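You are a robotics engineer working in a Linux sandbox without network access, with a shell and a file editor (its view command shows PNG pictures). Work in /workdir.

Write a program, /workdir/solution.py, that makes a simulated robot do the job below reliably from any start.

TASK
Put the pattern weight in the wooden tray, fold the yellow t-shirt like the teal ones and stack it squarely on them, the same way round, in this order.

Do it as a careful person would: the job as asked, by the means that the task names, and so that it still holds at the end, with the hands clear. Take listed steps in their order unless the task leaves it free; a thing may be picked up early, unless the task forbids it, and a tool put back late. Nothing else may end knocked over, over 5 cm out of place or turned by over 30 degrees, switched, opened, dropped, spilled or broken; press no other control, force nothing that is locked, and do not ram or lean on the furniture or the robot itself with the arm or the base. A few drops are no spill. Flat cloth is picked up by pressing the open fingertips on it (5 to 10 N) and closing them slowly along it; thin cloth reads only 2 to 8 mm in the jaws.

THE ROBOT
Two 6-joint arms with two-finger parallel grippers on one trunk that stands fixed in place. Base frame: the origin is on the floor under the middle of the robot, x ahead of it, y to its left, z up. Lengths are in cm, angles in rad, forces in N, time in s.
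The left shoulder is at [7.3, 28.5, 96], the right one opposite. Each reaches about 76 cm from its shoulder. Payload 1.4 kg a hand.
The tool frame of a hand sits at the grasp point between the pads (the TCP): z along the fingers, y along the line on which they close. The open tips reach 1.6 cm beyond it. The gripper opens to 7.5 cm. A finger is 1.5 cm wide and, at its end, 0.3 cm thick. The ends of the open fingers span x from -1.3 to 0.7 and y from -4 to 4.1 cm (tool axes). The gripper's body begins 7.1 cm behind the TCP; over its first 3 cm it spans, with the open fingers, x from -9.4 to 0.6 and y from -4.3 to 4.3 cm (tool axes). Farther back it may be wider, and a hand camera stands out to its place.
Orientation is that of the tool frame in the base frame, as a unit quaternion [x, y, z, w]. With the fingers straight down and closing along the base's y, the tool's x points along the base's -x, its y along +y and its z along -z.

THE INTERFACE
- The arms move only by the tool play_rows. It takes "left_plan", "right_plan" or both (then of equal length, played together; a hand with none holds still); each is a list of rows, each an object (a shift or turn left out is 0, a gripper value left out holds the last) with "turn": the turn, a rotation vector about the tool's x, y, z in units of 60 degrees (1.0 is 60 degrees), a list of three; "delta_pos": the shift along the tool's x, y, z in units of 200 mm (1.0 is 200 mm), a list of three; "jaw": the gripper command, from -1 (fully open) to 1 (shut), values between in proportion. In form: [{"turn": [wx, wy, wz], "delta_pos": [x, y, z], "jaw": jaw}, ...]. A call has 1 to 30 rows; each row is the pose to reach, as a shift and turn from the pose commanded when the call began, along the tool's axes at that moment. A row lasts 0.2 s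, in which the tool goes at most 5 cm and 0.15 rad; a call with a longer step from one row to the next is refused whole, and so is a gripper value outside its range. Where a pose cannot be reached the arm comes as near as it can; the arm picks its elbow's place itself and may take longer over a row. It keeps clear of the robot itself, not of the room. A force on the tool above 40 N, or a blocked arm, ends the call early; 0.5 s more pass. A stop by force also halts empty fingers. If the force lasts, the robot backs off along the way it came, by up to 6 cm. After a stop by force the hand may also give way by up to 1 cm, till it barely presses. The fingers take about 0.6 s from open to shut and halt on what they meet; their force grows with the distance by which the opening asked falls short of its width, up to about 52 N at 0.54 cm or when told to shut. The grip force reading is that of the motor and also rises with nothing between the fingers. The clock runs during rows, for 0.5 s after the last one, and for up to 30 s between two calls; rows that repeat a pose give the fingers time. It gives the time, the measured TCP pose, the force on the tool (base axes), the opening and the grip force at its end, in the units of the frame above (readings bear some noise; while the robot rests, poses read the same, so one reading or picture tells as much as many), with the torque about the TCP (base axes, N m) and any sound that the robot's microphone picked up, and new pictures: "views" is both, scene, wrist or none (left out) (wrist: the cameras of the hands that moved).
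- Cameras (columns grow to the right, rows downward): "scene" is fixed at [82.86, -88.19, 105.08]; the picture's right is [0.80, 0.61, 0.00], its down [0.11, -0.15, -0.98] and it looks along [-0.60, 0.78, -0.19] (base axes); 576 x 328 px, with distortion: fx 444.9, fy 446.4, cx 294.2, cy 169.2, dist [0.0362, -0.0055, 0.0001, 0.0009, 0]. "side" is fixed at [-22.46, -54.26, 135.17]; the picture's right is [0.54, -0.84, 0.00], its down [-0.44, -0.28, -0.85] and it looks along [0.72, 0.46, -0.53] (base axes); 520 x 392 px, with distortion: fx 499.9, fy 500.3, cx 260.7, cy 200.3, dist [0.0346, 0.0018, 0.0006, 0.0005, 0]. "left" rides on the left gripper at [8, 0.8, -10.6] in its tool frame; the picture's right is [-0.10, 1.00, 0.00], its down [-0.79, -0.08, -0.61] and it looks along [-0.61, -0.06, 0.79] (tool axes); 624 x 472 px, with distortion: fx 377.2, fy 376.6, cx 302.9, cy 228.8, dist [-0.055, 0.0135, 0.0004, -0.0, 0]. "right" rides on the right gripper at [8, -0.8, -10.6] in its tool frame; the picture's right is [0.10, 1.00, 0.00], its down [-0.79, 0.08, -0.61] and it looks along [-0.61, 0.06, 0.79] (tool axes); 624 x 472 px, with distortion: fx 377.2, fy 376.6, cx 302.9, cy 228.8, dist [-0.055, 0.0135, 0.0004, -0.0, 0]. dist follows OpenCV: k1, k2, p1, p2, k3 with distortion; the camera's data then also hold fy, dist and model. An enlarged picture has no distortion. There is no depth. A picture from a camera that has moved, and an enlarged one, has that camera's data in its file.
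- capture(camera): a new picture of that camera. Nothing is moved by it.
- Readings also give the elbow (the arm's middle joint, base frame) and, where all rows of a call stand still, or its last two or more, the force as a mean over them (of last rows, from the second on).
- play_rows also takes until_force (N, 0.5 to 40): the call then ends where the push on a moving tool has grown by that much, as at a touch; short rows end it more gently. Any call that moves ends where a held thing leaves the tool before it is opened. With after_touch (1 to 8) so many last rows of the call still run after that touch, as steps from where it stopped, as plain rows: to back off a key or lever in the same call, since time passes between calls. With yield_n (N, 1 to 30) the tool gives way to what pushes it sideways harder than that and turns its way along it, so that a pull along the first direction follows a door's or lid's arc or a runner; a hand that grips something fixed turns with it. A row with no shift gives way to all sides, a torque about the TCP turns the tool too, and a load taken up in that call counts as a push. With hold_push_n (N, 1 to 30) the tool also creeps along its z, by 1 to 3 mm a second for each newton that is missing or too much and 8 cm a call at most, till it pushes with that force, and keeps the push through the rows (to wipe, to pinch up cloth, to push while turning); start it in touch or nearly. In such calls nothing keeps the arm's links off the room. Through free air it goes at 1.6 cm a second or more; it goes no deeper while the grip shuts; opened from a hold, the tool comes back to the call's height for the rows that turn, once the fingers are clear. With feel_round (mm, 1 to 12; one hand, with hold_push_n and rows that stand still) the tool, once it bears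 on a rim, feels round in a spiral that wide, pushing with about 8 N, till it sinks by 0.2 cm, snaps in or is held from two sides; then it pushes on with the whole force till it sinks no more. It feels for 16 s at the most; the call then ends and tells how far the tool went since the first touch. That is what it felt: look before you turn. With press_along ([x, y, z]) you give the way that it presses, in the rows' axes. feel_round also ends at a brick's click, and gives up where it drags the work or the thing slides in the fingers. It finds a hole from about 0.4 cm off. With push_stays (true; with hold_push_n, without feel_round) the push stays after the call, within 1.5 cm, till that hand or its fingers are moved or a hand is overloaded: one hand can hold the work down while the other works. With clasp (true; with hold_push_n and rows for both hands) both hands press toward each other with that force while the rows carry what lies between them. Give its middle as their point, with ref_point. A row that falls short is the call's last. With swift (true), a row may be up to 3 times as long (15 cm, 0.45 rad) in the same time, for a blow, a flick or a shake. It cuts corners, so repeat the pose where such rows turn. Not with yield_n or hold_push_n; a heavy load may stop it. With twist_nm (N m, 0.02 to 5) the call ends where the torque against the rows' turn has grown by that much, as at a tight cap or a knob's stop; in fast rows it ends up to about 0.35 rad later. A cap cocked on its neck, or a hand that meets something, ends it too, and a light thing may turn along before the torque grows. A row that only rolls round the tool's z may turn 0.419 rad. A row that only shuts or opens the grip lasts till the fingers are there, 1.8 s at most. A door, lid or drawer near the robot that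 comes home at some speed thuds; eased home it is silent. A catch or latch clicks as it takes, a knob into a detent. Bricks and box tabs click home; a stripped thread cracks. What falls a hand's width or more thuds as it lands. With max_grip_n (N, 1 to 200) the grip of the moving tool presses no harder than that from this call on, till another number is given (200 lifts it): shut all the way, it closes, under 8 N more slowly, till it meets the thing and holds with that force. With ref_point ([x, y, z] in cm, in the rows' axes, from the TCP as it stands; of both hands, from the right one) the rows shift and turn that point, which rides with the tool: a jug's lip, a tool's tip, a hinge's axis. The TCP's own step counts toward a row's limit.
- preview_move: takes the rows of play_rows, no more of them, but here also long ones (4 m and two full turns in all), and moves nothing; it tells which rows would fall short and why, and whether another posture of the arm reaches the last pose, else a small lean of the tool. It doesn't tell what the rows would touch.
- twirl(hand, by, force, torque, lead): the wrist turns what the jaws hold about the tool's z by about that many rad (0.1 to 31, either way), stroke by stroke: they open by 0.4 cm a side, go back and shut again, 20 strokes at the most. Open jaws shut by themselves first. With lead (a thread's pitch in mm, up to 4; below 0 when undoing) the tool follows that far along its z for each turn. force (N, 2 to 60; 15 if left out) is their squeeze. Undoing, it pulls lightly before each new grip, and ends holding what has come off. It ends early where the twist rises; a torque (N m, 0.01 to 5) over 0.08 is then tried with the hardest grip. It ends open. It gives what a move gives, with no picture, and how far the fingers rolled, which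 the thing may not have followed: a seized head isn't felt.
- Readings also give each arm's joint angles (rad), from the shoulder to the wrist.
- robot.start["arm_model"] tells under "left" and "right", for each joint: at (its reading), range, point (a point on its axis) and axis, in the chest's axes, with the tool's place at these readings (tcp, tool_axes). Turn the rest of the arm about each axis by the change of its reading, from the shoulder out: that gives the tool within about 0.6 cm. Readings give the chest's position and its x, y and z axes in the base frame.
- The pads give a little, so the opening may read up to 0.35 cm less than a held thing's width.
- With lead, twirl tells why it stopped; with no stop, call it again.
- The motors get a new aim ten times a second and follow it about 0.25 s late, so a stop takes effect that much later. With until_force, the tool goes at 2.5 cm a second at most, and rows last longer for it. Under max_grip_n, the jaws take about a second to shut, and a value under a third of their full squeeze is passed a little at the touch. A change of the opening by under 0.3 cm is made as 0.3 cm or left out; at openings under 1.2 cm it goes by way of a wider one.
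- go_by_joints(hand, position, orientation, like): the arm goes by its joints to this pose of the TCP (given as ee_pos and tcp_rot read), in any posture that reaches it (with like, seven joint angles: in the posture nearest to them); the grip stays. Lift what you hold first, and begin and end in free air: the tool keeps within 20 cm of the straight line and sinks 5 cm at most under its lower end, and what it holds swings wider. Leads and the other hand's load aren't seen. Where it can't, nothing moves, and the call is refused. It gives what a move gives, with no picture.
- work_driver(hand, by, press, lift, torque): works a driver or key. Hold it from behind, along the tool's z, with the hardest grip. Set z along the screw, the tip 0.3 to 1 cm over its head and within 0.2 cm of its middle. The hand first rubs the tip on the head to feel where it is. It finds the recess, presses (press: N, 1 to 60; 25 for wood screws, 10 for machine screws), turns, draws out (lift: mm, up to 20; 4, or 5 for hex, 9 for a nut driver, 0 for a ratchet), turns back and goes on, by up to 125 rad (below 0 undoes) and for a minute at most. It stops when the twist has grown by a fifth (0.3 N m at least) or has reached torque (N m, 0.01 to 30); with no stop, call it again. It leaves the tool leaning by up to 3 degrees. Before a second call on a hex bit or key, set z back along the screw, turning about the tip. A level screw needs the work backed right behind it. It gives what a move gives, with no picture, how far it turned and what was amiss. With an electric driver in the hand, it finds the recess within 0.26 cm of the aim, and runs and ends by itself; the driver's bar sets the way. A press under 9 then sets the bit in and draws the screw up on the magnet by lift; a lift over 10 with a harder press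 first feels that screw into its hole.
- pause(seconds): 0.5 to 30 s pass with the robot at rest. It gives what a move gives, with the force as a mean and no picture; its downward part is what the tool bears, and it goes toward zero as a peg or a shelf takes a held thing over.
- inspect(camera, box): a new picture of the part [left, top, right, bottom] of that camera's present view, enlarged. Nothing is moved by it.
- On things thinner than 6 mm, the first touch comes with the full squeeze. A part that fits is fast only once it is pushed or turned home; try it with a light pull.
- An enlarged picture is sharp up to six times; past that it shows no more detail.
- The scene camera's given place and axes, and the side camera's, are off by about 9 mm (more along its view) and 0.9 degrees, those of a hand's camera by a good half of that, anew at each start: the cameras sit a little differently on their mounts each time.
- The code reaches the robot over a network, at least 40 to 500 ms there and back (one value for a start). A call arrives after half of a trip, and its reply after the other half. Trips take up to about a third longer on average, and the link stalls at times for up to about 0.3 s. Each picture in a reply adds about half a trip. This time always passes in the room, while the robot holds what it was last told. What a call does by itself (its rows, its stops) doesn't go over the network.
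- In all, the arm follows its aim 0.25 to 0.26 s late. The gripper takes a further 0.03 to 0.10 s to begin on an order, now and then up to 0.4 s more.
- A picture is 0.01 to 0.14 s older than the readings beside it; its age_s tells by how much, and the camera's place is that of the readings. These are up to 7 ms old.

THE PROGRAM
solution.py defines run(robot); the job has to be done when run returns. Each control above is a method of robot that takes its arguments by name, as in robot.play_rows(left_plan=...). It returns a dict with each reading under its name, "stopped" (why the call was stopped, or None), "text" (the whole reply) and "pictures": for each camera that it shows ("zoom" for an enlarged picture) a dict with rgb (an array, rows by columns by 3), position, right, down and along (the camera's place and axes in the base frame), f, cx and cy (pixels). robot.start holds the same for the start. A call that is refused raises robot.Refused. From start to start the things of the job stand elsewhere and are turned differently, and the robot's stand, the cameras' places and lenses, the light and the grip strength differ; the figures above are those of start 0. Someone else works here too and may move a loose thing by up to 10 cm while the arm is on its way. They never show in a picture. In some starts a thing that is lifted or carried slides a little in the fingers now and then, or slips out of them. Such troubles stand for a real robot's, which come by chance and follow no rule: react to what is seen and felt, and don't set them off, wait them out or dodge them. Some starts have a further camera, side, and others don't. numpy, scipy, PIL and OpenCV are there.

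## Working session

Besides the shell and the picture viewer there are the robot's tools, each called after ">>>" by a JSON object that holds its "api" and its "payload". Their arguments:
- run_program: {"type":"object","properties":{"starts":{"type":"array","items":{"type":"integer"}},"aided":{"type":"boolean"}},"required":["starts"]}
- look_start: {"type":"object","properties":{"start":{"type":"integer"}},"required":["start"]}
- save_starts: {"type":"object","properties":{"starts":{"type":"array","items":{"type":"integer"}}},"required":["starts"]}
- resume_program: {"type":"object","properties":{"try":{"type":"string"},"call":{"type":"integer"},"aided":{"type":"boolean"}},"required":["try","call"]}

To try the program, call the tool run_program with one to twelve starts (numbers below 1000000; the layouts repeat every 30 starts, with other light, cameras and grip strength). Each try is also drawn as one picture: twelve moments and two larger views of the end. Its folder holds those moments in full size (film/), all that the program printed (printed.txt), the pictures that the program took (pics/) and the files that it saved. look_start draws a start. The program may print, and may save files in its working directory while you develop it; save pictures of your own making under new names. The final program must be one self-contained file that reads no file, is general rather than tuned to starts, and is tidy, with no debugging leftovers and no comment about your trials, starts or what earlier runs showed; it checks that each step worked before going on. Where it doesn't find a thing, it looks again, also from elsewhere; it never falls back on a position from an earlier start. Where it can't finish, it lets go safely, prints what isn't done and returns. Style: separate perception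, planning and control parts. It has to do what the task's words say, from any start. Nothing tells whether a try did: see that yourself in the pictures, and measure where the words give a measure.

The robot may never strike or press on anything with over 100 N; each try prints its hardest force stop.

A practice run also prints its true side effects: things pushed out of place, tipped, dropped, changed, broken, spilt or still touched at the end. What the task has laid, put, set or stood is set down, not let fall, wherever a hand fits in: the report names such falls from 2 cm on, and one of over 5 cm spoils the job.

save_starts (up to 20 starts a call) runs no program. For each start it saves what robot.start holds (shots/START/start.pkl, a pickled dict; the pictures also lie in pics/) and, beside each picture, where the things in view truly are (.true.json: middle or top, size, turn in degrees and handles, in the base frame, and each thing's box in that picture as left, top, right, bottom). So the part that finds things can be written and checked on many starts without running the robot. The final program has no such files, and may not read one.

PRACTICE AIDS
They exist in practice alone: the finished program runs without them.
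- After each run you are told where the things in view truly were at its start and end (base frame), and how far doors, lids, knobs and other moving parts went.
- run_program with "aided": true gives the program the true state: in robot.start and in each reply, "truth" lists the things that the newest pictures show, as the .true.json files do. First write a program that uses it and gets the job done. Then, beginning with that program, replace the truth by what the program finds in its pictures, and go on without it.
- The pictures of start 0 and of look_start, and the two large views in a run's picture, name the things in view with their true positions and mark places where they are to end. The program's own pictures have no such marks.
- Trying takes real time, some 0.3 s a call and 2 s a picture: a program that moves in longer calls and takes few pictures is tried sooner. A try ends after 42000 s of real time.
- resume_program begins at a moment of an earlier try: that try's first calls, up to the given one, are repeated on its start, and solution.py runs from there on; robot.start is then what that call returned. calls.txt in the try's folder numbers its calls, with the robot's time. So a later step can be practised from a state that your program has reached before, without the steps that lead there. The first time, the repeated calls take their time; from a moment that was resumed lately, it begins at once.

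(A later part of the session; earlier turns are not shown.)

```bash
cd /workdir/dev; cat src/h_job.py src/i_spread.py
```

```text
# ======================================================================================
# The job
# ======================================================================================

class Bench:
    """The robot at its table: looks around, and knows where the things last stood."""

    def __init__(self, robot):
        self.arms = Arms(robot)
        self.eyes = self.reach = self.viewpoints = None
        self.table = self.tray = self.pile = self.weight = self.cloth = None

    def survey(self):
        """Look over the whole table, calibrate the arms on these pictures and find the things."""
        arms, views = self.arms, []
        arms.rest()
        for swing in (0, -14, 8):
            for postures in SURVEY:
                arms.travel({hand: mirrored(hand, np.add(posture, (swing, 0, 0, 0, 0, 0))) for hand, posture in zip(HANDS, postures)},
                            JAW_OPEN, settle=4, views='wrist')
                arms.learn_friction()
                views += [arms.view(hand) for hand in HANDS]
            arms.rest()
            missing = self.settle_in(views)
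            if not missing:
                return
        raise Unfinished(f'{missing} is not to be seen')

    def settle_in(self, views):
        """Find the things in these views; gives the name of one that they do not show."""
        self.eyes = Eyes(views)
        self.reach = self.arms.reach = Reach(self.eyes.models)
        chart = TableMap([self.eyes.prepare(view) for view in views], Frame(np.array([50.0, -8.0]), 0.0), (96, 156), 3, 1.0)
        self.weight = find_weight(chart)
        cloth, teal = find_cloth(chart, self.weight), find_teal(chart)
        if cloth is None or teal is None:
            return 'the yellow t-shirt' if cloth is None else 'the teal pile'
        self.cloth, self.pile = Patch(chart, cloth), fit_box(chart.outline(teal))
        self.table = find_table(chart, self.cloth.middle)
        self.tray = find_tray(chart, self.table)
        if self.tray is None:
            return 'the wooden tray'
        self.viewpoints = Viewpoints(self.eyes, self.has_room)
        return None

    def has_room(self, points):
        """Whether these points of a hand stay over the part of the table that is in use, and off the trunk."""
        local = self.table.local(points[:, :2])
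        ends = self.table.local([self.tray.frame.origin, self.pile.frame.origin])[:, 1]
        return bool(local[:, 0].max() < 55 and ends.min() - 30 < local[:, 1].min() and local[:, 1].max() < ends.max() + 20
                    and points[:, 0].min() > 14)

    def keep_clear(self, of_pile):
        """Have the grippers' bodies and cameras kept off the tray with its weight, and perhaps off the pile."""
        weight = Box(Frame(self.weight, 0.0), np.full(2, 2 * WEIGHT_RADIUS))
        self.reach.obstacles = [(self.tray, TRAY_RIM), (weight, TRAY_FLOOR + WEIGHT_HEIGHT)] + [(self.pile, PILE_HEIGHT)] * of_pile

    def grip_place(self, wanted, depth, room):
        """The nearest place so deep within the cloth that is on the table, with so much room from the tray and the pile."""
        places = self.cloth.chart.places
        free = (self.table.local(places)[..., 0] > 1.2) & (np.minimum(self.tray.distance(places), self.pile.distance(places)) > room)
        return self.cloth.inner_point(wanted, depth, free)

    def photograph(self, centre, radius, count, hands=HANDS):
        """Views of a disc on the table, taken with one hand at a time."""
        chosen, views = self.viewpoints.choose(centre, radius, count, hands), []
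        for hand in sorted(hands, key=lambda hand: -length(self.arms.aim[hand] - REST[hand])):
            postures = [q for who, q in chosen if who == hand]
            while postures:
                postures.sort(key=lambda q: length(q - self.arms.aim[hand]))
                try:
                    self.arms.rest([other_hand(hand)])
                    self.arms.travel({hand: postures[0]}, JAW_OPEN, settle=4, views='wrist')
                    views.append(self.eyes.prepare(self.arms.view(hand)))
                except Blocked:
                    self.arms.let_go()
                del postures[0]
        if not views:
            raise Unfinished('the arms cannot move to look')
        return views

    def chart(self, centre, radius, count, height, scale=5, hands=HANDS):
        views = self.photograph(centre, radius, count, hands)
        return TableMap(views, Frame(np.array(centre, float), self.table.angle), (2 * radius + 12,) * 2, scale, height)

    def see(self, name, find, centre, radius, count, height, hands=HANDS):
        """A thing's patch, sought ever more widely until the whole of it is seen."""
        for _ in range(4):
            chart = self.chart(centre, radius, count, height, 6 if radius < 35 else 3, hands)
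            mask = find(chart)
            if mask is not None:
                inside = np.pad(chart.seen[1:-1, 1:-1], 1) | (self.table.local(chart.places)[..., 0] < 0)
                if (grown(mask, 2) & ~inside).sum() < 4 * chart.scale:
                    return Patch(chart, mask)
                centre = chart.places[mask].mean(0)
            radius, count, hands = radius + (6 if mask is not None else 18), count + 2, HANDS
        raise Unfinished(f'{name} is lost from sight')

    def see_cloth(self, centre, radius, count, height=0.8):
        self.cloth = self.see('the yellow t-shirt', functools.partial(find_cloth, weight=self.weight), centre, radius, count, height)
        return self.cloth


class WeightStep:
    """Puts the pattern weight in the tray, by way of a spot in the middle if no arm reaches both."""
    EASY_TILT, MOST_TILT = 0.5, 0.73
    CARRY_HEIGHT, USUAL_SAG = 1.5, 1.0

    def __init__(self, bench):
        self.bench, self.arms, self.reach = bench, bench.arms, bench.reach
        self.beyond, self.height = 0.1, 0.1

    def run(self):
        bench, self.reach.obstacles = self.bench, []
        if bench.weight is None:
            bench.weight = bench.cloth.middle
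            self.look_again()
        for _ in range(12):
            try:
                self.move_on()
            except Blocked:
                self.arms.let_go()
            if self.is_done():
                return
        raise Unfinished('the pattern weight would not go into the tray')

    def is_done(self):
        self.look_again()
        return self.bench.tray.distance(self.bench.weight) < -WEIGHT_RADIUS

    def look_again(self):
        bench = self.bench
        for radius, count in ((16, 3), (30, 6), (45, 10)):
            chart = bench.chart(bench.weight, radius, count, 1.0, 4)
            weight = find_weight(chart)
            if weight is not None:
                bench.weight = weight
                if length(weight - bench.tray.frame.origin) > 8:
                    chart = bench.chart(bench.tray.frame.origin, 20, 3, 1.0, 4)
                bench.tray = find_tray(chart, bench.table) or bench.tray
                return
        raise Unfinished('the pattern weight is lost from sight')

    def strain(self, hand, tilt, height, place):
        return self.reach.strains({hand: Pose(at_height(place, height), outward(hand, place), tilt)}).max()

    def tilts(self, hand, place):
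        """The tilts with which this hand can work at this place while the other one rests."""
        return {tilt for tilt in np.arange(-0.4, self.MOST_TILT, 0.02) if not any(self.strain(hand, tilt, height, place) for height in (0, 5))}

    def move_on(self):
        """Carry the weight to the tray, or to where it can be taken anew for that."""
        bench = self.bench
        terrain = Terrain(bench.table, [(bench.cloth.distance, 7.0), (bench.pile.distance, 4.2), (bench.tray.distance, TRAY_RIM)])
        handover = terrain.handover(bench.weight, bench.tray.frame.origin)
        spots = bench.tray.frame.world([(x * (bench.tray.size[0] / 2 - 5.5), 0) for x in (0, -1, 1)])
        options = []
        for hand in HANDS:
            taking = self.tilts(hand, bench.weight)
            for goals in (spots, [handover] * (length(handover - bench.weight) > 6)):
                ways = [(abs(tilt) + 0.03 * length(goal - goals[0]), tilt, goal) for goal in goals for tilt in taking & self.tilts(hand, goal)]
                if ways:
                    cost, tilt, goal = min(ways, key=lambda way: way[0])
                    places, heights = terrain.route(bench.weight, goal, functools.partial(self.strain, hand, tilt, 2.0))
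                    cost += self.EASY_TILT * (goals is not spots) + 0.15 * max(heights.max() - TRAY_RIM, 0)
                    options.append((cost, hand, tilt, places, heights, goals is spots))
        if not options:
            raise Unfinished('the pattern weight or its tray is out of reach')
        _, hand, tilt, *way = min(options, key=lambda option: option[0])
        if self.pick_up(hand, tilt):
            self.carry(hand, *way)

    def sight(self, hand):
        """The hand's present picture as a map of what lies around its fingers."""
        view = self.bench.eyes.prepare(self.arms.view(hand))
        return TableMap([view], Frame(self.arms.tip(hand)[:2], 0.0), (30, 30), 8, 0.7)

    def pick_up(self, hand, tilt):
        """Grip the weight by its foot; after a miss, the next grip is lower and reaches a little more or less far."""
        bench, arms = self.bench, self.arms

        def above(height):
            away = outward(hand, bench.weight)
            return {hand: Pose(at_height(bench.weight + (self.beyond + 0.5 * tilt) * heading(away), height), away, tilt)}

        arms.rest([other_hand(hand)])
        arms.go(above(12), JAW_OPEN)
        for height in (8.0, 4.5):
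            for _ in range(3):
                arms.glide([above(height)], settle=3, views='wrist')
                seen = find_weight(self.sight(hand))
                if seen is None:
                    return False
                moved, bench.weight = length(seen - bench.weight), seen
                if moved < 1.2:
                    break
        arms.glide([above(self.height)], 6.0, settle=2)
        arms.jaws([hand], 0.0, settle=1)
        if self.holds(hand):
            return True
        self.beyond, self.height = (self.beyond + 1.4) % 2.1 - 0.7, max(self.height - 0.5, -0.9)
        arms.let_go([hand])
        return False

    def holds(self, hand):
        return abs(self.arms.opening(hand) - 2 * WEIGHT_RADIUS + 0.2) < 0.7

    def carry(self, hand, places, heights, into_tray):
        bench, arms = self.bench, self.arms
        held, grip = arms.pose[hand], arms.tip(hand)[2] - TABLE_Z

        def over(place, height):
            return {hand: Pose(at_height(place, grip + height), outward(hand, place), held.tilt)}

        track = [over(place, height + self.CARRY_HEIGHT) for place, height in zip(places, heights)]
        sag = self.USUAL_SAG
        arms.glide([shifted(track[0], sag * UP)], 6.0)
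        for first in range(0, len(track), 6):
            bench.weight = arms.tip(hand)[:2]
            if not self.holds(hand):
                return arms.let_go([hand])
            sag = np.clip((sag + arms.pose[hand].tip[2] - arms.tip(hand)[2]) / 2, 0.5, 2.0)
            arms.follow([shifted(poses, sag * UP) for poses in track[first:first + 6]])
        floor = TRAY_FLOOR if into_tray else 0.0
        if into_tray and not self.is_over_tray(hand):
            back = np.flatnonzero(heights == heights.min())[-1]
            arms.follow([shifted(poses, sag * UP) for poses in track[back:][::-1]])
            places, floor = places[:back + 1], 0.0
        bench.weight = places[-1]
        arms.glide([over(places[-1], floor - 0.25)], 4.0, settle=1)
        return arms.let_go([hand])

    def is_over_tray(self, hand):
        """Whether there is wood all around the held weight, as far as the hand's camera sees."""
        self.arms.play({hand: [self.arms.aim[hand]]}, settle=1, views='wrist')
        chart = self.sight(hand)
        near = chart.seen & (np.linalg.norm(chart.places - self.arms.tip(hand)[:2], axis=-1) < 4.0)
        return is_bare(chart.tones)[near].sum() < 0.1 * near.sum() + 1


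class SpreadStep:
    """Lays the shirt out flat and face down with its collar toward the robot, hanging it by each end in turn."""
    OPENING, INSET, ROOM = 4.0, 1.3, 3.7
    HEM_DROP, SHOULDER_DROP, CLEARANCE = 37.3, 34.2, 4.0
    HEAP_AREA, ROUGH_FIT, GOOD_FIT = 450.0, 42.0, 58.0
    ROUNDS = 30

    def __init__(self, bench):
        self.bench, self.arms, self.reach, self.hands = bench, bench.arms, bench.reach, ClothHands(bench.arms)
        self.site = choose_site(bench.table, [bench.tray, bench.pile])
        self.middle, self.last_held = self.site.world((PATTERN.LENGTH / 2, 0)), []

    def run(self):
        """Gives how the shirt lies once it is ready to be folded."""
        held, mishaps = None, 0
        for tried in range(self.ROUNDS):
            patch = self.bench.see_cloth(*((self.middle, 26, 5) if held else (self.bench.cloth.middle, 18, 3)))
            lie = Lie.fitted(patch, self.site.angle + math.pi)
            if held == 'hem' and self.is_ready(lie, min(tried / 20, 1)):
                return lie
            try:
                held, mishaps = self.lay_again(lie, held, mishaps // 2), 0
            except Blocked:
                self.hands.put_down(self.middle)
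                held, mishaps = None, mishaps + 1
        raise Unfinished('the yellow t-shirt would not lie flat')

    def is_ready(self, lie, patience):
        """Whether the shirt lies smooth and face down with both sleeves showing; more is let pass as patience runs out."""
        sleeves = min(lie.extent(side, 21, 29)[1] for side in (1, -1))
        return (lie.score > 72 - 15 * patience and lie.cover() > 0.98 and lie.creases() < 0.01 + 0.1 * patience
                and sleeves > 15.5 - 4 * patience and abs(wrap(lie.frame.angle - math.pi - self.site.angle)) < 0.2 and not lie.is_face_up())

    def choices(self, lie, held):
        """Ends to hang the shirt by, each with a place per hand, the most promising first."""
        ends, patch = ('hem', 'shoulders') if held == 'shoulders' else ('shoulders', 'hem'), lie.patch
        corners = {'hem': [lie.hem_corner(side) for side in (-1, 1)], 'shoulders': [lie.shoulder(side) for side in (-1, 1)]}
        if lie.score > self.GOOD_FIT:
            order = -1 if lie.is_face_up() else 1
            yield from ((end, dict(zip(HANDS, corners[end][::order]))) for end in ends)
        if lie.score > (self.ROUGH_FIT if held == 'hem' else self.GOOD_FIT):
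            yield from ((end, uncrossed(corners[end])) for end in ends)
        if held and patch.area > self.HEAP_AREA:
            yield ends[0], uncrossed(end_corners(patch, self.site.angle + (ends[0] == 'shoulders') * math.pi))
        yield 'shoulders', dict(zip(HANDS, far_corners(patch, self.last_held)))
        yield 'shoulders', uncrossed(far_corners(patch, self.last_held))

    def lay_again(self, lie, held, skipped):
        """Hang the shirt by an end and lay it, or heap it up where both hands reach it; gives the end that was held."""
        for end, grips in itertools.islice(self.choices(lie, held), 2 * skipped, None):
            crossed = abs(pair_frame(grips).angle) > 1.7
            poses = self.poses_for({other_hand(hand): place for hand, place in grips.items()} if crossed else grips)
            if poses and crossed:
                poses = self.poses_for(self.hand_over(self.take(poses)))
                if not poses:
                    return None
            if poses:
                span = self.take(poses)
                self.push_out(span) if end == 'hem' else self.drag_in(span, held is None)
                return end
        self.hands.gather(self.bench.grip_place(self.middle, 2.5, self.ROOM), 0.0, lie.patch.middle, self.middle)
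        return None

    def poses_for(self, grips):
        """Poses that pinch the cloth near a place per hand, or None."""
        places = {hand: self.bench.grip_place(place, self.INSET, self.ROOM) for hand, place in grips.items()}
        angle = pair_frame(places).angle
        return pinch_poses(self.reach, places, angle + math.pi / 2, 1.2 if abs(angle) < 1 else 0.3)

    def take(self, poses):
        """Pinch the cloth and lift it a little."""
        poses = self.hands.pinch(poses, self.OPENING, dict.fromkeys(HANDS, self.bench.cloth.middle), 10.0)
        span = Span(poses)
        span.width = max(span.width - 0.5, 18)
        self.hands.carry([shifted(poses, 5 * UP)], 25)
        return span

    def hand_over(self, span):
        """Turn two places that the arms would have to cross for until they lie one behind the other; gives them then."""
        turn = 1.45 if span.frame.local(self.bench.cloth.middle)[0] < 0 else -1.45
        place = np.array([44, np.clip(self.middle[1] + 3, -6, 6)])
        spot = Frame(place + (max(15 - self.bench.table.local(place)[0], 0), 0), turn)
        halfway = Frame(spot.origin + (3, -9), (span.frame.angle + turn) / 2)
        self.hands.carry([span.loosely_at(between(halfway, spot, share), height) for share, height in ((0, 14), (0.6, 8), (0.9, 2), (1, 0))],
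                         25, settle=1)
        grips = {other_hand(hand): self.arms.tip(hand)[:2] for hand in HANDS}
        self.hands.release(HANDS, self.OPENING)
        self.bench.see_cloth(spot.origin, 18, 3)
        return grips

    def drag_in(self, span, from_heap):
        """Lay the shirt from far to near, its hem first."""
        drop = self.SHOULDER_DROP
        last = span.limit(self.reach, self.site, np.arange(PATTERN.LENGTH - drop - 3 * from_heap, 15, 0.5), 0, 0.45)
        first = span.limit(self.reach, self.site, np.arange(last + drop + 12, 20, -1.0), drop + self.CLEARANCE, 1.45)
        self.lay(span, first, last, drop)

    def push_out(self, span):
        """Lay the shirt from near to far, its collar first."""
        drop = self.HEM_DROP
        last = span.limit(self.reach, self.site, np.arange(drop, 20, -0.5), 0, 0.72)
        first = span.limit(self.reach, self.site, np.arange(21 - self.site.origin[0], 15, 1.0), drop + self.CLEARANCE, 1.0)
        self.lay(span, first, last, drop)

    def lay(self, span, first, last, drop):
        site, top, way = self.site, drop + self.CLEARANCE, np.sign(last - first)
        start = Frame(site.world((first, 0)), site.angle)
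        self.hands.carry([span.loosely_at(between(span.frame, start, 0.4), 0.6 * top), span.at(site, first, top)], 35, settle=1)
        self.hands.stretch(span, site, first, top)
        path = [(first + 0.5 * way, drop + 1), (first + 3 * way, drop - 3), (last - 2.5 * way, 1.5), (last, 0.0)]
        self.hands.carry([span.at(site, along, height) for along, height in path], 25, settle=1)
        self.last_held = [self.arms.tip(hand)[:2] for hand in HANDS]
        self.hands.release(HANDS, self.OPENING)
```

```bash
cd /workdir/dev; cat src/j_fold.py src/k_stack.py src/z_run.py src/f_shirt.py
```

```text
class FoldStep:
    """Folds the spread shirt: both sides in, then the collar's half over onto the hem's."""
    FOLD_LINE, WIDEST, SWEEP_TO, SWEEP_DIP, SWEEP_HEIGHT = 8.8, 8.3, 5.2, -0.2, 0.4
    GRIP_APART, COLLAR_TO = 12.6, 1.0

    def __init__(self, bench):
        self.bench, self.arms, self.reach, self.hands = bench, bench.arms, bench.reach, ClothHands(bench.arms)

    def run(self, lie):
        for side in (1, -1):
            self.turn_in(lie, side, (22, 31), 7.5)
        self.roll_collar(self.tuck_in(lie))
        return Packet(self.bench.see_cloth(lie.frame.world((8, 0)), 13, 3, 1.5), wrap(lie.frame.angle - math.pi))

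    def turn_in(self, lie, side, stretch, least_arc):
        """Take what reaches out farthest on a stretch of one side by its very tip, and lay it across the back."""
        place = self.bench.grip_place(lie.frame.world(lie.extent(side, *stretch) * (1, side)), 0.7, 2.6)
        along, across = lie.frame.local(place) * (1, side)
        poses = single_pinch(self.reach, place, bearing(lie.across))
        goals = dict.fromkeys(poses, lie.frame.world((along + 0.5, side * min(2 * self.FOLD_LINE - across, 3.0))))
        poses = self.hands.pinch(poses, 2.6, goals, drawn=1.0)
        self.hands.carry(carry_over(poses, goals, arc_profile(max(0.76 * (across - self.FOLD_LINE), least_arc)), 0.8, 0.6), 14, settle=1)
        self.hands.release(list(poses), 1.6)

    def tuck_in(self, lie):
        """Turn or roll in what still stands out at the sides; gives how the strip lies then."""
        flaps = [(side, *flap) for flap in (((-2, 7), 12.2), ((21, 34), 10.3)) for side in (1, -1)]
        sweeps = [4.0, 4.0, 11.0, 18.0]
        while True:
            strip = Lie(self.bench.see_cloth(lie.frame.world((20, 0)), 21, 3, 1.0), lie.frame).centred()
            jutting = [(side, stretch, most) for side, stretch, most in flaps if strip.extent(side, *stretch)[1] > most]
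            widths = {along: {hand: strip.extent(-SIDE[hand], along - 4, along + 3)[1] for hand in HANDS} for along in sweeps}
            wide = [along for along in sweeps if max(widths[along].values()) > self.WIDEST + 0.06 * along]
            if jutting:
                flaps.remove(jutting[0])
                self.turn_in(strip, *jutting[0][:2], 4.5)
            elif wide:
                sweeps.remove(wide[0])
                self.sweep(strip, wide[0], widths[wide[0]])
            else:
                return strip

    def sweep(self, strip, along, widths):
        """Stroke inward from both sides with shut fingertips; where a side is narrow enough, they only back it."""
        def at(across, height):
            return {hand: Pose(at_height(strip.frame.world((along, -SIDE[hand] * across[hand])), height),
                               bearing(-strip.along), 0.35, SIDE[hand] * 0.2) for hand in HANDS}

        starts = {hand: width + 1.8 for hand, width in widths.items()}
        ends = {hand: self.SWEEP_TO if width > self.WIDEST - 0.3 else width for hand, width in widths.items()}
        self.arms.go(at(starts, 7), 0.0, settle=1)
        self.arms.glide([at(starts, self.SWEEP_DIP)], 10, settle=1)
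        self.arms.glide([at(ends, self.SWEEP_HEIGHT)], 6, settle=1)
        self.arms.shift(HANDS, 8 * UP)

    def roll_collar(self, strip):
        """Take the strip by both corners at the collar and roll that half over."""
        places = {hand: self.bench.grip_place(strip.frame.world((36.0, -SIDE[hand] * self.GRIP_APART / 2)), 1.6, 2.6) for hand in HANDS}
        corners = {hand: strip.frame.local(place) for hand, place in places.items()}
        goals = {hand: strip.frame.world((self.COLLAR_TO + 0.7 * (34.8 - x), y)) for hand, (x, y) in corners.items()}
        poses = self.hands.pinch(edge_pinches(self.reach, places, bearing(-strip.along)), 3.0, dict.fromkeys(HANDS, strip.frame.world((26, 0))))
        self.hands.carry(carry_over(poses, goals, roll_profile(6.5), 3.0), 14, settle=1)
        self.hands.release(HANDS, 2.5)


class PileMover:
    """Slides the teal pile over the table: to where both hands reach it, and back to its place."""
    PRESS_INSET, DRAW_LAG = 5.0, 2.0

    def __init__(self, bench):
        self.bench, self.arms, self.pusher = bench, bench.arms, Pusher(bench.reach)
        self.loaded, self.home = False, None

    def look(self, guess, count=2, hands=HANDS):
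        find, height = functools.partial(find_teal, loaded=self.loaded), PILE_HEIGHT + (1.5 if self.loaded else -1)
        self.bench.pile = square_up(self.bench.see('the teal pile', find, guess.origin, 13, count, height, hands).outline, guess.angle)

    def fetch(self, packet):
        """Bring the pile to where the shirt in this box can be laid on it."""
        bench, last_seen = self.bench, self.bench.pile.frame.origin
        patch = bench.see('the teal pile', find_teal, last_seen, 15, 3, PILE_HEIGHT - 1)
        bench.pile = turned_to_collar(patch.chart.views, patch.outline, PILE_HEIGHT, (self.home or bench.table).angle)
        if self.home is None or length(bench.pile.frame.origin - last_seen) > 3:
            self.home = bench.pile.frame
        self.slide(miss_of_reach(packet.frame.angle), [Box(packet.frame, packet.size + 3)])
        self.look(bench.pile.frame, 3)

    def put_back(self):
        self.slide(miss_of(self.home, 0.8, 0.1), [])

    def is_home(self):
        frame = self.bench.pile.frame
        return self.home is None or (length(frame.origin - self.home.origin) < 4.5 and abs(wrap(frame.angle - self.home.angle)) < 0.45)

    def slide(self, miss, obstacles):
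        """Move the pile, looking after each stroke, until it misses its goal by little."""
        bench = self.bench
        bench.keep_clear(False)
        crowding = crowding_of(bench.table, self.home, [bench.tray, *obstacles])
        for _ in range(18):
            frame = bench.pile.frame
            strokes = self.pusher.plan(frame, miss, crowding, not self.loaded) if miss(state_of(frame)) > 0.6 else []
            if not strokes:
                return
            stroke, expected = strokes[0], self.pusher.outcome(frame, strokes[0])
            try:
                if stroke.on_top:
                    self.draw(stroke.hand, frame.origin, expected.origin - frame.origin)
                else:
                    self.push(stroke.hand, self.pusher.rows(frame, stroke))
            except Blocked:
                self.arms.let_go()
            self.look(expected, 2, [stroke.hand])

    def draw(self, hand, middle, way):
        arms, away = self.arms, outward(hand, middle)
        place, lag = middle - self.PRESS_INSET * heading(away), self.DRAW_LAG * unit(way)

        def at(shift, height):
            return {hand: Pose(at_height(place + shift, height), away, 0.3)}

        arms.rest([other_hand(hand)])
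        arms.go(at(0, 12), 6.5, settle=1)
        arms.glide([at(0, PILE_HEIGHT + 1.5)], 12)
        arms.glide([at(0, 0)], 4, settle=1)
        arms.glide([at(way + lag, 0), at(way + lag / 2, 2), at(way, PILE_HEIGHT + 1)], 8)
        arms.shift([hand], 7 * UP)

    def push(self, hand, rows):
        """Play a stroke just above the table, bit by bit so as to keep the fingertips from rising."""
        arms, back, trim = self.arms, rows[-3][hand].tip - rows[-1][hand].tip, 0.0
        rows = [shifted(poses, arms.felt_table(hand) * UP) for poses in rows]
        arms.rest([other_hand(hand)])
        arms.go(shifted(rows[0], 10 * UP), 0.0, settle=1)
        arms.glide(rows[:1], 14)
        for bit in np.split(rows[1:], range(2, len(rows) - 2, 3)):
            arms.follow([shifted(poses, trim * UP) for poses in bit])
            trim = np.clip(0.3 * trim + 0.7 * (arms.pose[hand].tip[2] - arms.tip(hand)[2]), -0.7, 0.4)
        arms.glide([shifted(rows[-1], back), shifted(rows[-1], back + 10 * UP)], 15)


class StackStep:
    """Has the pile slid within reach of both hands, lays the folded shirt on it and has it slid back."""
    GRIP_APART, GRIP_INSET, SPRING = 12.6, 1.3, 0.6
    RISE, DESCENT = ((0, 3), (0, 10), (2, 18), (3, 24.5)), ((21, 24.5), (20, 20), (13, 14.5), (6, 12))

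    def __init__(self, bench):
        self.bench, self.reach, self.hands = bench, bench.reach, ClothHands(bench.arms)
        self.mover = PileMover(bench)

    def run(self, packet, allowed):
        """Gives how badly the shirt has come to lie; if worse than allowed, it is taken off the pile again."""
        bench, frame = self.bench, packet.box.frame
        self.mover.fetch(packet.box)
        bench.keep_clear(True)
        try:
            self.lay_on(Packet(bench.see_cloth(frame.origin, 13, 3, 1.5), frame.angle).box)
        except Blocked:
            self.hands.put_down(frame.origin)
        self.mover.loaded = self.flaw() < allowed
        if not self.mover.loaded:
            self.take_off(frame.origin)
        self.mover.put_back()
        return self.flaw() if self.mover.loaded else math.inf

    def flaw(self):
        pile = self.bench.pile.frame
        packet = Packet(self.bench.see_cloth(pile.origin, 13, 3, PILE_HEIGHT + 1.5), pile.angle)
        return max(*packet.flaws(), packet.collar_flaw(), packet.misfit(pile))

    def take_off(self, spot):
        """Lift the shirt off the pile and onto this spot."""
        bench = self.bench
        for _ in range(4):
            if bench.pile.distance(bench.cloth.outline).min() > 0 and bench.pile.distance(bench.cloth.middle) > 0:
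                return
            place = bench.cloth.inner_point(bench.pile.frame.origin, 2.5)
            try:
                self.hands.gather(place, PILE_HEIGHT * (bench.pile.distance(place) < 2.0), bench.cloth.middle, spot)
            except Blocked:
                self.hands.put_down(spot)
            bench.see_cloth(spot, 20, 3)

    def lay_on(self, packet):
        """Lift the folded shirt by its fold, carry it beyond the pile and lower it there while drawing it over the top."""
        bench, frame, pile = self.bench, packet.frame, self.bench.pile.frame
        places = {hand: bench.grip_place(frame.world((-packet.size[0] / 2, SIDE[hand] * self.GRIP_APART / 2)), self.GRIP_INSET, 3.0)
                  for hand in HANDS}
        inward = {hand: place + heading(frame.angle) for hand, place in places.items()}
        poses = self.hands.pinch(edge_pinches(self.reach, places, frame.angle), 4.0, inward, 9.0)

        def over(base, along, height):
            return {hand: Pose(at_height(base.world(frame.local(pose.tip[:2]) + (along, 0)), height),
                               pose.yaw + wrap(base.angle - frame.angle), pose.tilt, pose.lean) for hand, pose in poses.items()}

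        halfway = over(between(frame, pile, 0.5), *np.mean([self.RISE[-1], self.DESCENT[0]], axis=0))
        self.hands.carry([over(frame, *station) for station in self.RISE] + [halfway, over(pile, *self.DESCENT[0])], 13, settle=2)
        descent = [*self.DESCENT[1:], (self.SPRING + 1.5, PILE_HEIGHT + 4), (self.SPRING, PILE_HEIGHT + 0.8)]
        self.hands.carry([over(pile, *station) for station in descent], 10, settle=1)
        self.hands.release(HANDS, 2.5)


class Job:
    """Takes the steps in their order, and knows which are still to do."""
    TASKS = {'weight': 'putting the pattern weight in the tray', 'shirt': 'folding the yellow t-shirt neatly and stacking it',
             'pile': 'putting the teal pile back in its place'}
    ALLOWED_FLAWS = (0.85, 0.9, 0.95, 1.0, 1.15, 3.0)

    def __init__(self, robot):
        self.bench, self.to_do = Bench(robot), {'weight', 'shirt'}

    def run(self):
        self.bench.survey()
        weight = WeightStep(self.bench)
        weight.run()
        self.to_do.remove('weight')
        self.fold_and_stack()
        self.to_do.add('weight')
        if not weight.is_done():
            weight.run()
        self.to_do.remove('weight')

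    def fold_and_stack(self):
        """Fold the shirt anew until it lies neatly on the pile, letting a little more pass each time."""
        stack = StackStep(self.bench)
        for allowed in self.ALLOWED_FLAWS:
            packet = self.fold()
            if packet is None or packet.flaws().max() > allowed:
                continue
            self.to_do.add('pile')
            flaw = stack.run(packet, allowed + 0.15)
            if stack.mover.is_home():
                self.to_do.remove('pile')
            if flaw < 1.2:
                self.to_do.remove('shirt')
            if flaw < math.inf:
                return

    def fold(self):
        bench = self.bench
        bench.keep_clear(True)
        try:
            return FoldStep(bench).run(SpreadStep(bench).run())
        except Blocked:
            ClothHands(bench.arms).put_down(bench.cloth.middle)
            return None

    def withdraw(self):
        arms = self.bench.arms
        arms.let_go()
        arms.rest()


def run(robot):
    job = Job(robot)
    for part in (job.run, job.withdraw):
        try:
            part()
        except (Unfinished, Blocked, robot.Refused) as trouble:
            print(f'Stopped: {trouble}.')
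    left = [words for task, words in job.TASKS.items() if task in job.to_do]
    print(f'Not done: {"; ".join(left)}.' if left else 'Done.')


# ======================================================================================
# Planning: holding and laying cloth
# ======================================================================================

def workable(reach, poses):
    """Whether the hands can press on the table in these poses and rise from there."""
    return bool(poses) and all(reach.settle(shifted(poses, height * UP), Reach.LEVEL, poses) for height in (-1.2, 10))


def pinch_poses(reach, places, closing, slack):
    """Poses that pinch at a place per hand and close along a direction, as far as the slack lets them turn; or None."""
    options = []
    for tilt in (0.0, 0.3, 0.6):
        wanted = {}
        for hand, place in places.items():
            turn = np.clip(closing_yaw(hand, place, closing) - outward(hand, place), -slack, slack)
            wanted[hand] = Pose(at_height(place, 0.0), outward(hand, place) + turn, tilt)
        poses = reach.settle(wanted, Reach.LEVEL)
        if workable(reach, poses):
            flaw = 8 * max(max(abs(pose.lean) for pose in poses.values()) - 0.06, 0) + max(4.5 - reach.gap(poses), 0)
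            if flaw == 0:
                return poses
            options.append((flaw + tilt, poses))
    return min(options, key=lambda option: option[0])[1] if options else None


def single_pinch(reach, place, closing):
    """The pose of the hand that best closes along a direction at this place."""
    options = []
    for hand in HANDS:
        poses = reach.settle({hand: Pose(at_height(place, 0.0), closing_yaw(hand, place, closing))}, Reach.LEVEL)
        if workable(reach, poses) and abs(poses[hand].lean) < 0.1:
            askew = abs(wrap(poses[hand].yaw + math.pi / 2 - closing, math.pi))
            options.append((2 * askew + abs(poses[hand].tilt) + 0.02 * reach_distance(hand, place), poses))
    if not options:
        raise Blocked('the cloth is out of reach')
    return min(options, key=lambda option: option[0])[1]


def edge_pinches(reach, places, closing):
    """Poses that pinch side by side and both close along a direction."""
    for turned in (None, *HANDS):
        wanted = {}
        for hand, place in places.items():
            yaw = closing + SIDE[hand] * math.pi / (2 if hand == turned else -2)
            wanted[hand] = Pose(at_height(place, 0), outward(hand, place) + wrap(yaw - outward(hand, place)), -0.2 if hand == turned else 0.3)
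        poses = reach.settle(wanted, np.array([4.0, 0.7, 8.0]))
        if poses and max(abs(poses[hand].yaw - wanted[hand].yaw) for hand in HANDS) < 0.6:
            return poses
    raise Blocked('the edge of the cloth is out of reach')


def pair_frame(places):
    """The frame midway between a place per hand, turned so that the left hand's lies to its left."""
    left, right = places['left'][:2], places['right'][:2]
    return Frame((left + right) / 2, wrap(bearing(left - right) - math.pi / 2))


def uncrossed(places):
    """Two places shared out so that the arms need not cross."""
    return dict(zip(HANDS, sorted(places, key=lambda place: -place[1])))


class Span:
    """Two hands that hold an edge of cloth between them, each turned to that edge about as it was at the pinch."""

    def __init__(self, poses):
        self.frame = pair_frame({hand: pose.tip for hand, pose in poses.items()})
        self.width = length(poses['left'].tip - poses['right'].tip)
        self.turns = {hand: np.clip(wrap(pose.yaw - self.frame.angle), -0.5, 0.5) for hand, pose in poses.items()}

    def at(self, frame, along, height):
        lean = np.clip((26 - self.width) / 40, 0, 0.25)
        return {hand: Pose(at_height(frame.world((along, SIDE[hand] * self.width / 2)), height),
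                           frame.angle + self.turns[hand], 0.15, SIDE[hand] * lean) for hand in HANDS}

    def loosely_at(self, frame, height):
        """The same places, with the fingers pointing away from their shoulders."""
        return {hand: Pose(pose.tip, outward(hand, pose.tip), 0.3) for hand, pose in self.at(frame, 0, height).items()}

    def limit(self, reach, frame, distances, height, slant):
        """The first of these distances along the frame at which the hands can be without slanting more than this."""
        for along in distances:
            poses = reach.settle(self.at(frame, along, height))
            if poses and max(pose.slant() for pose in poses.values()) < slant:
                return along
        raise Blocked('there is no room to lay the cloth')


def between(first, second, share):
    return Frame(first.origin + share * (second.origin - first.origin), first.angle + share * wrap(second.angle - first.angle))


def carry_over(poses, goals, profile, end_height, lean=0.0):
    """Stations that carry pinched cloth to a goal per hand; the profile gives shares of the way and heights."""
    stations = []
    for share, rise in profile:
        stations.append({})
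        for hand, pose in poses.items():
            way = goals[hand] - pose.tip[:2]
            back = share * lean * (unit(way) @ heading(pose.yaw + math.pi / 2))
            stations[-1][hand] = Pose(at_height(pose.tip[:2] + share * way, rise + share * end_height), pose.yaw, pose.tilt, pose.lean - back)
    return stations


def arc_profile(height):
    return [((1 - math.cos(angle)) / 2, height * math.sin(angle)) for angle in np.linspace(0, math.pi, 9)[1:]]


def roll_profile(height):
    return [(share, height * rise) for share, rise in ((0.03, 0.3), (0.12, 0.7), (0.25, 1), (0.75, 1), (0.9, 0.6), (1, 0))]
```

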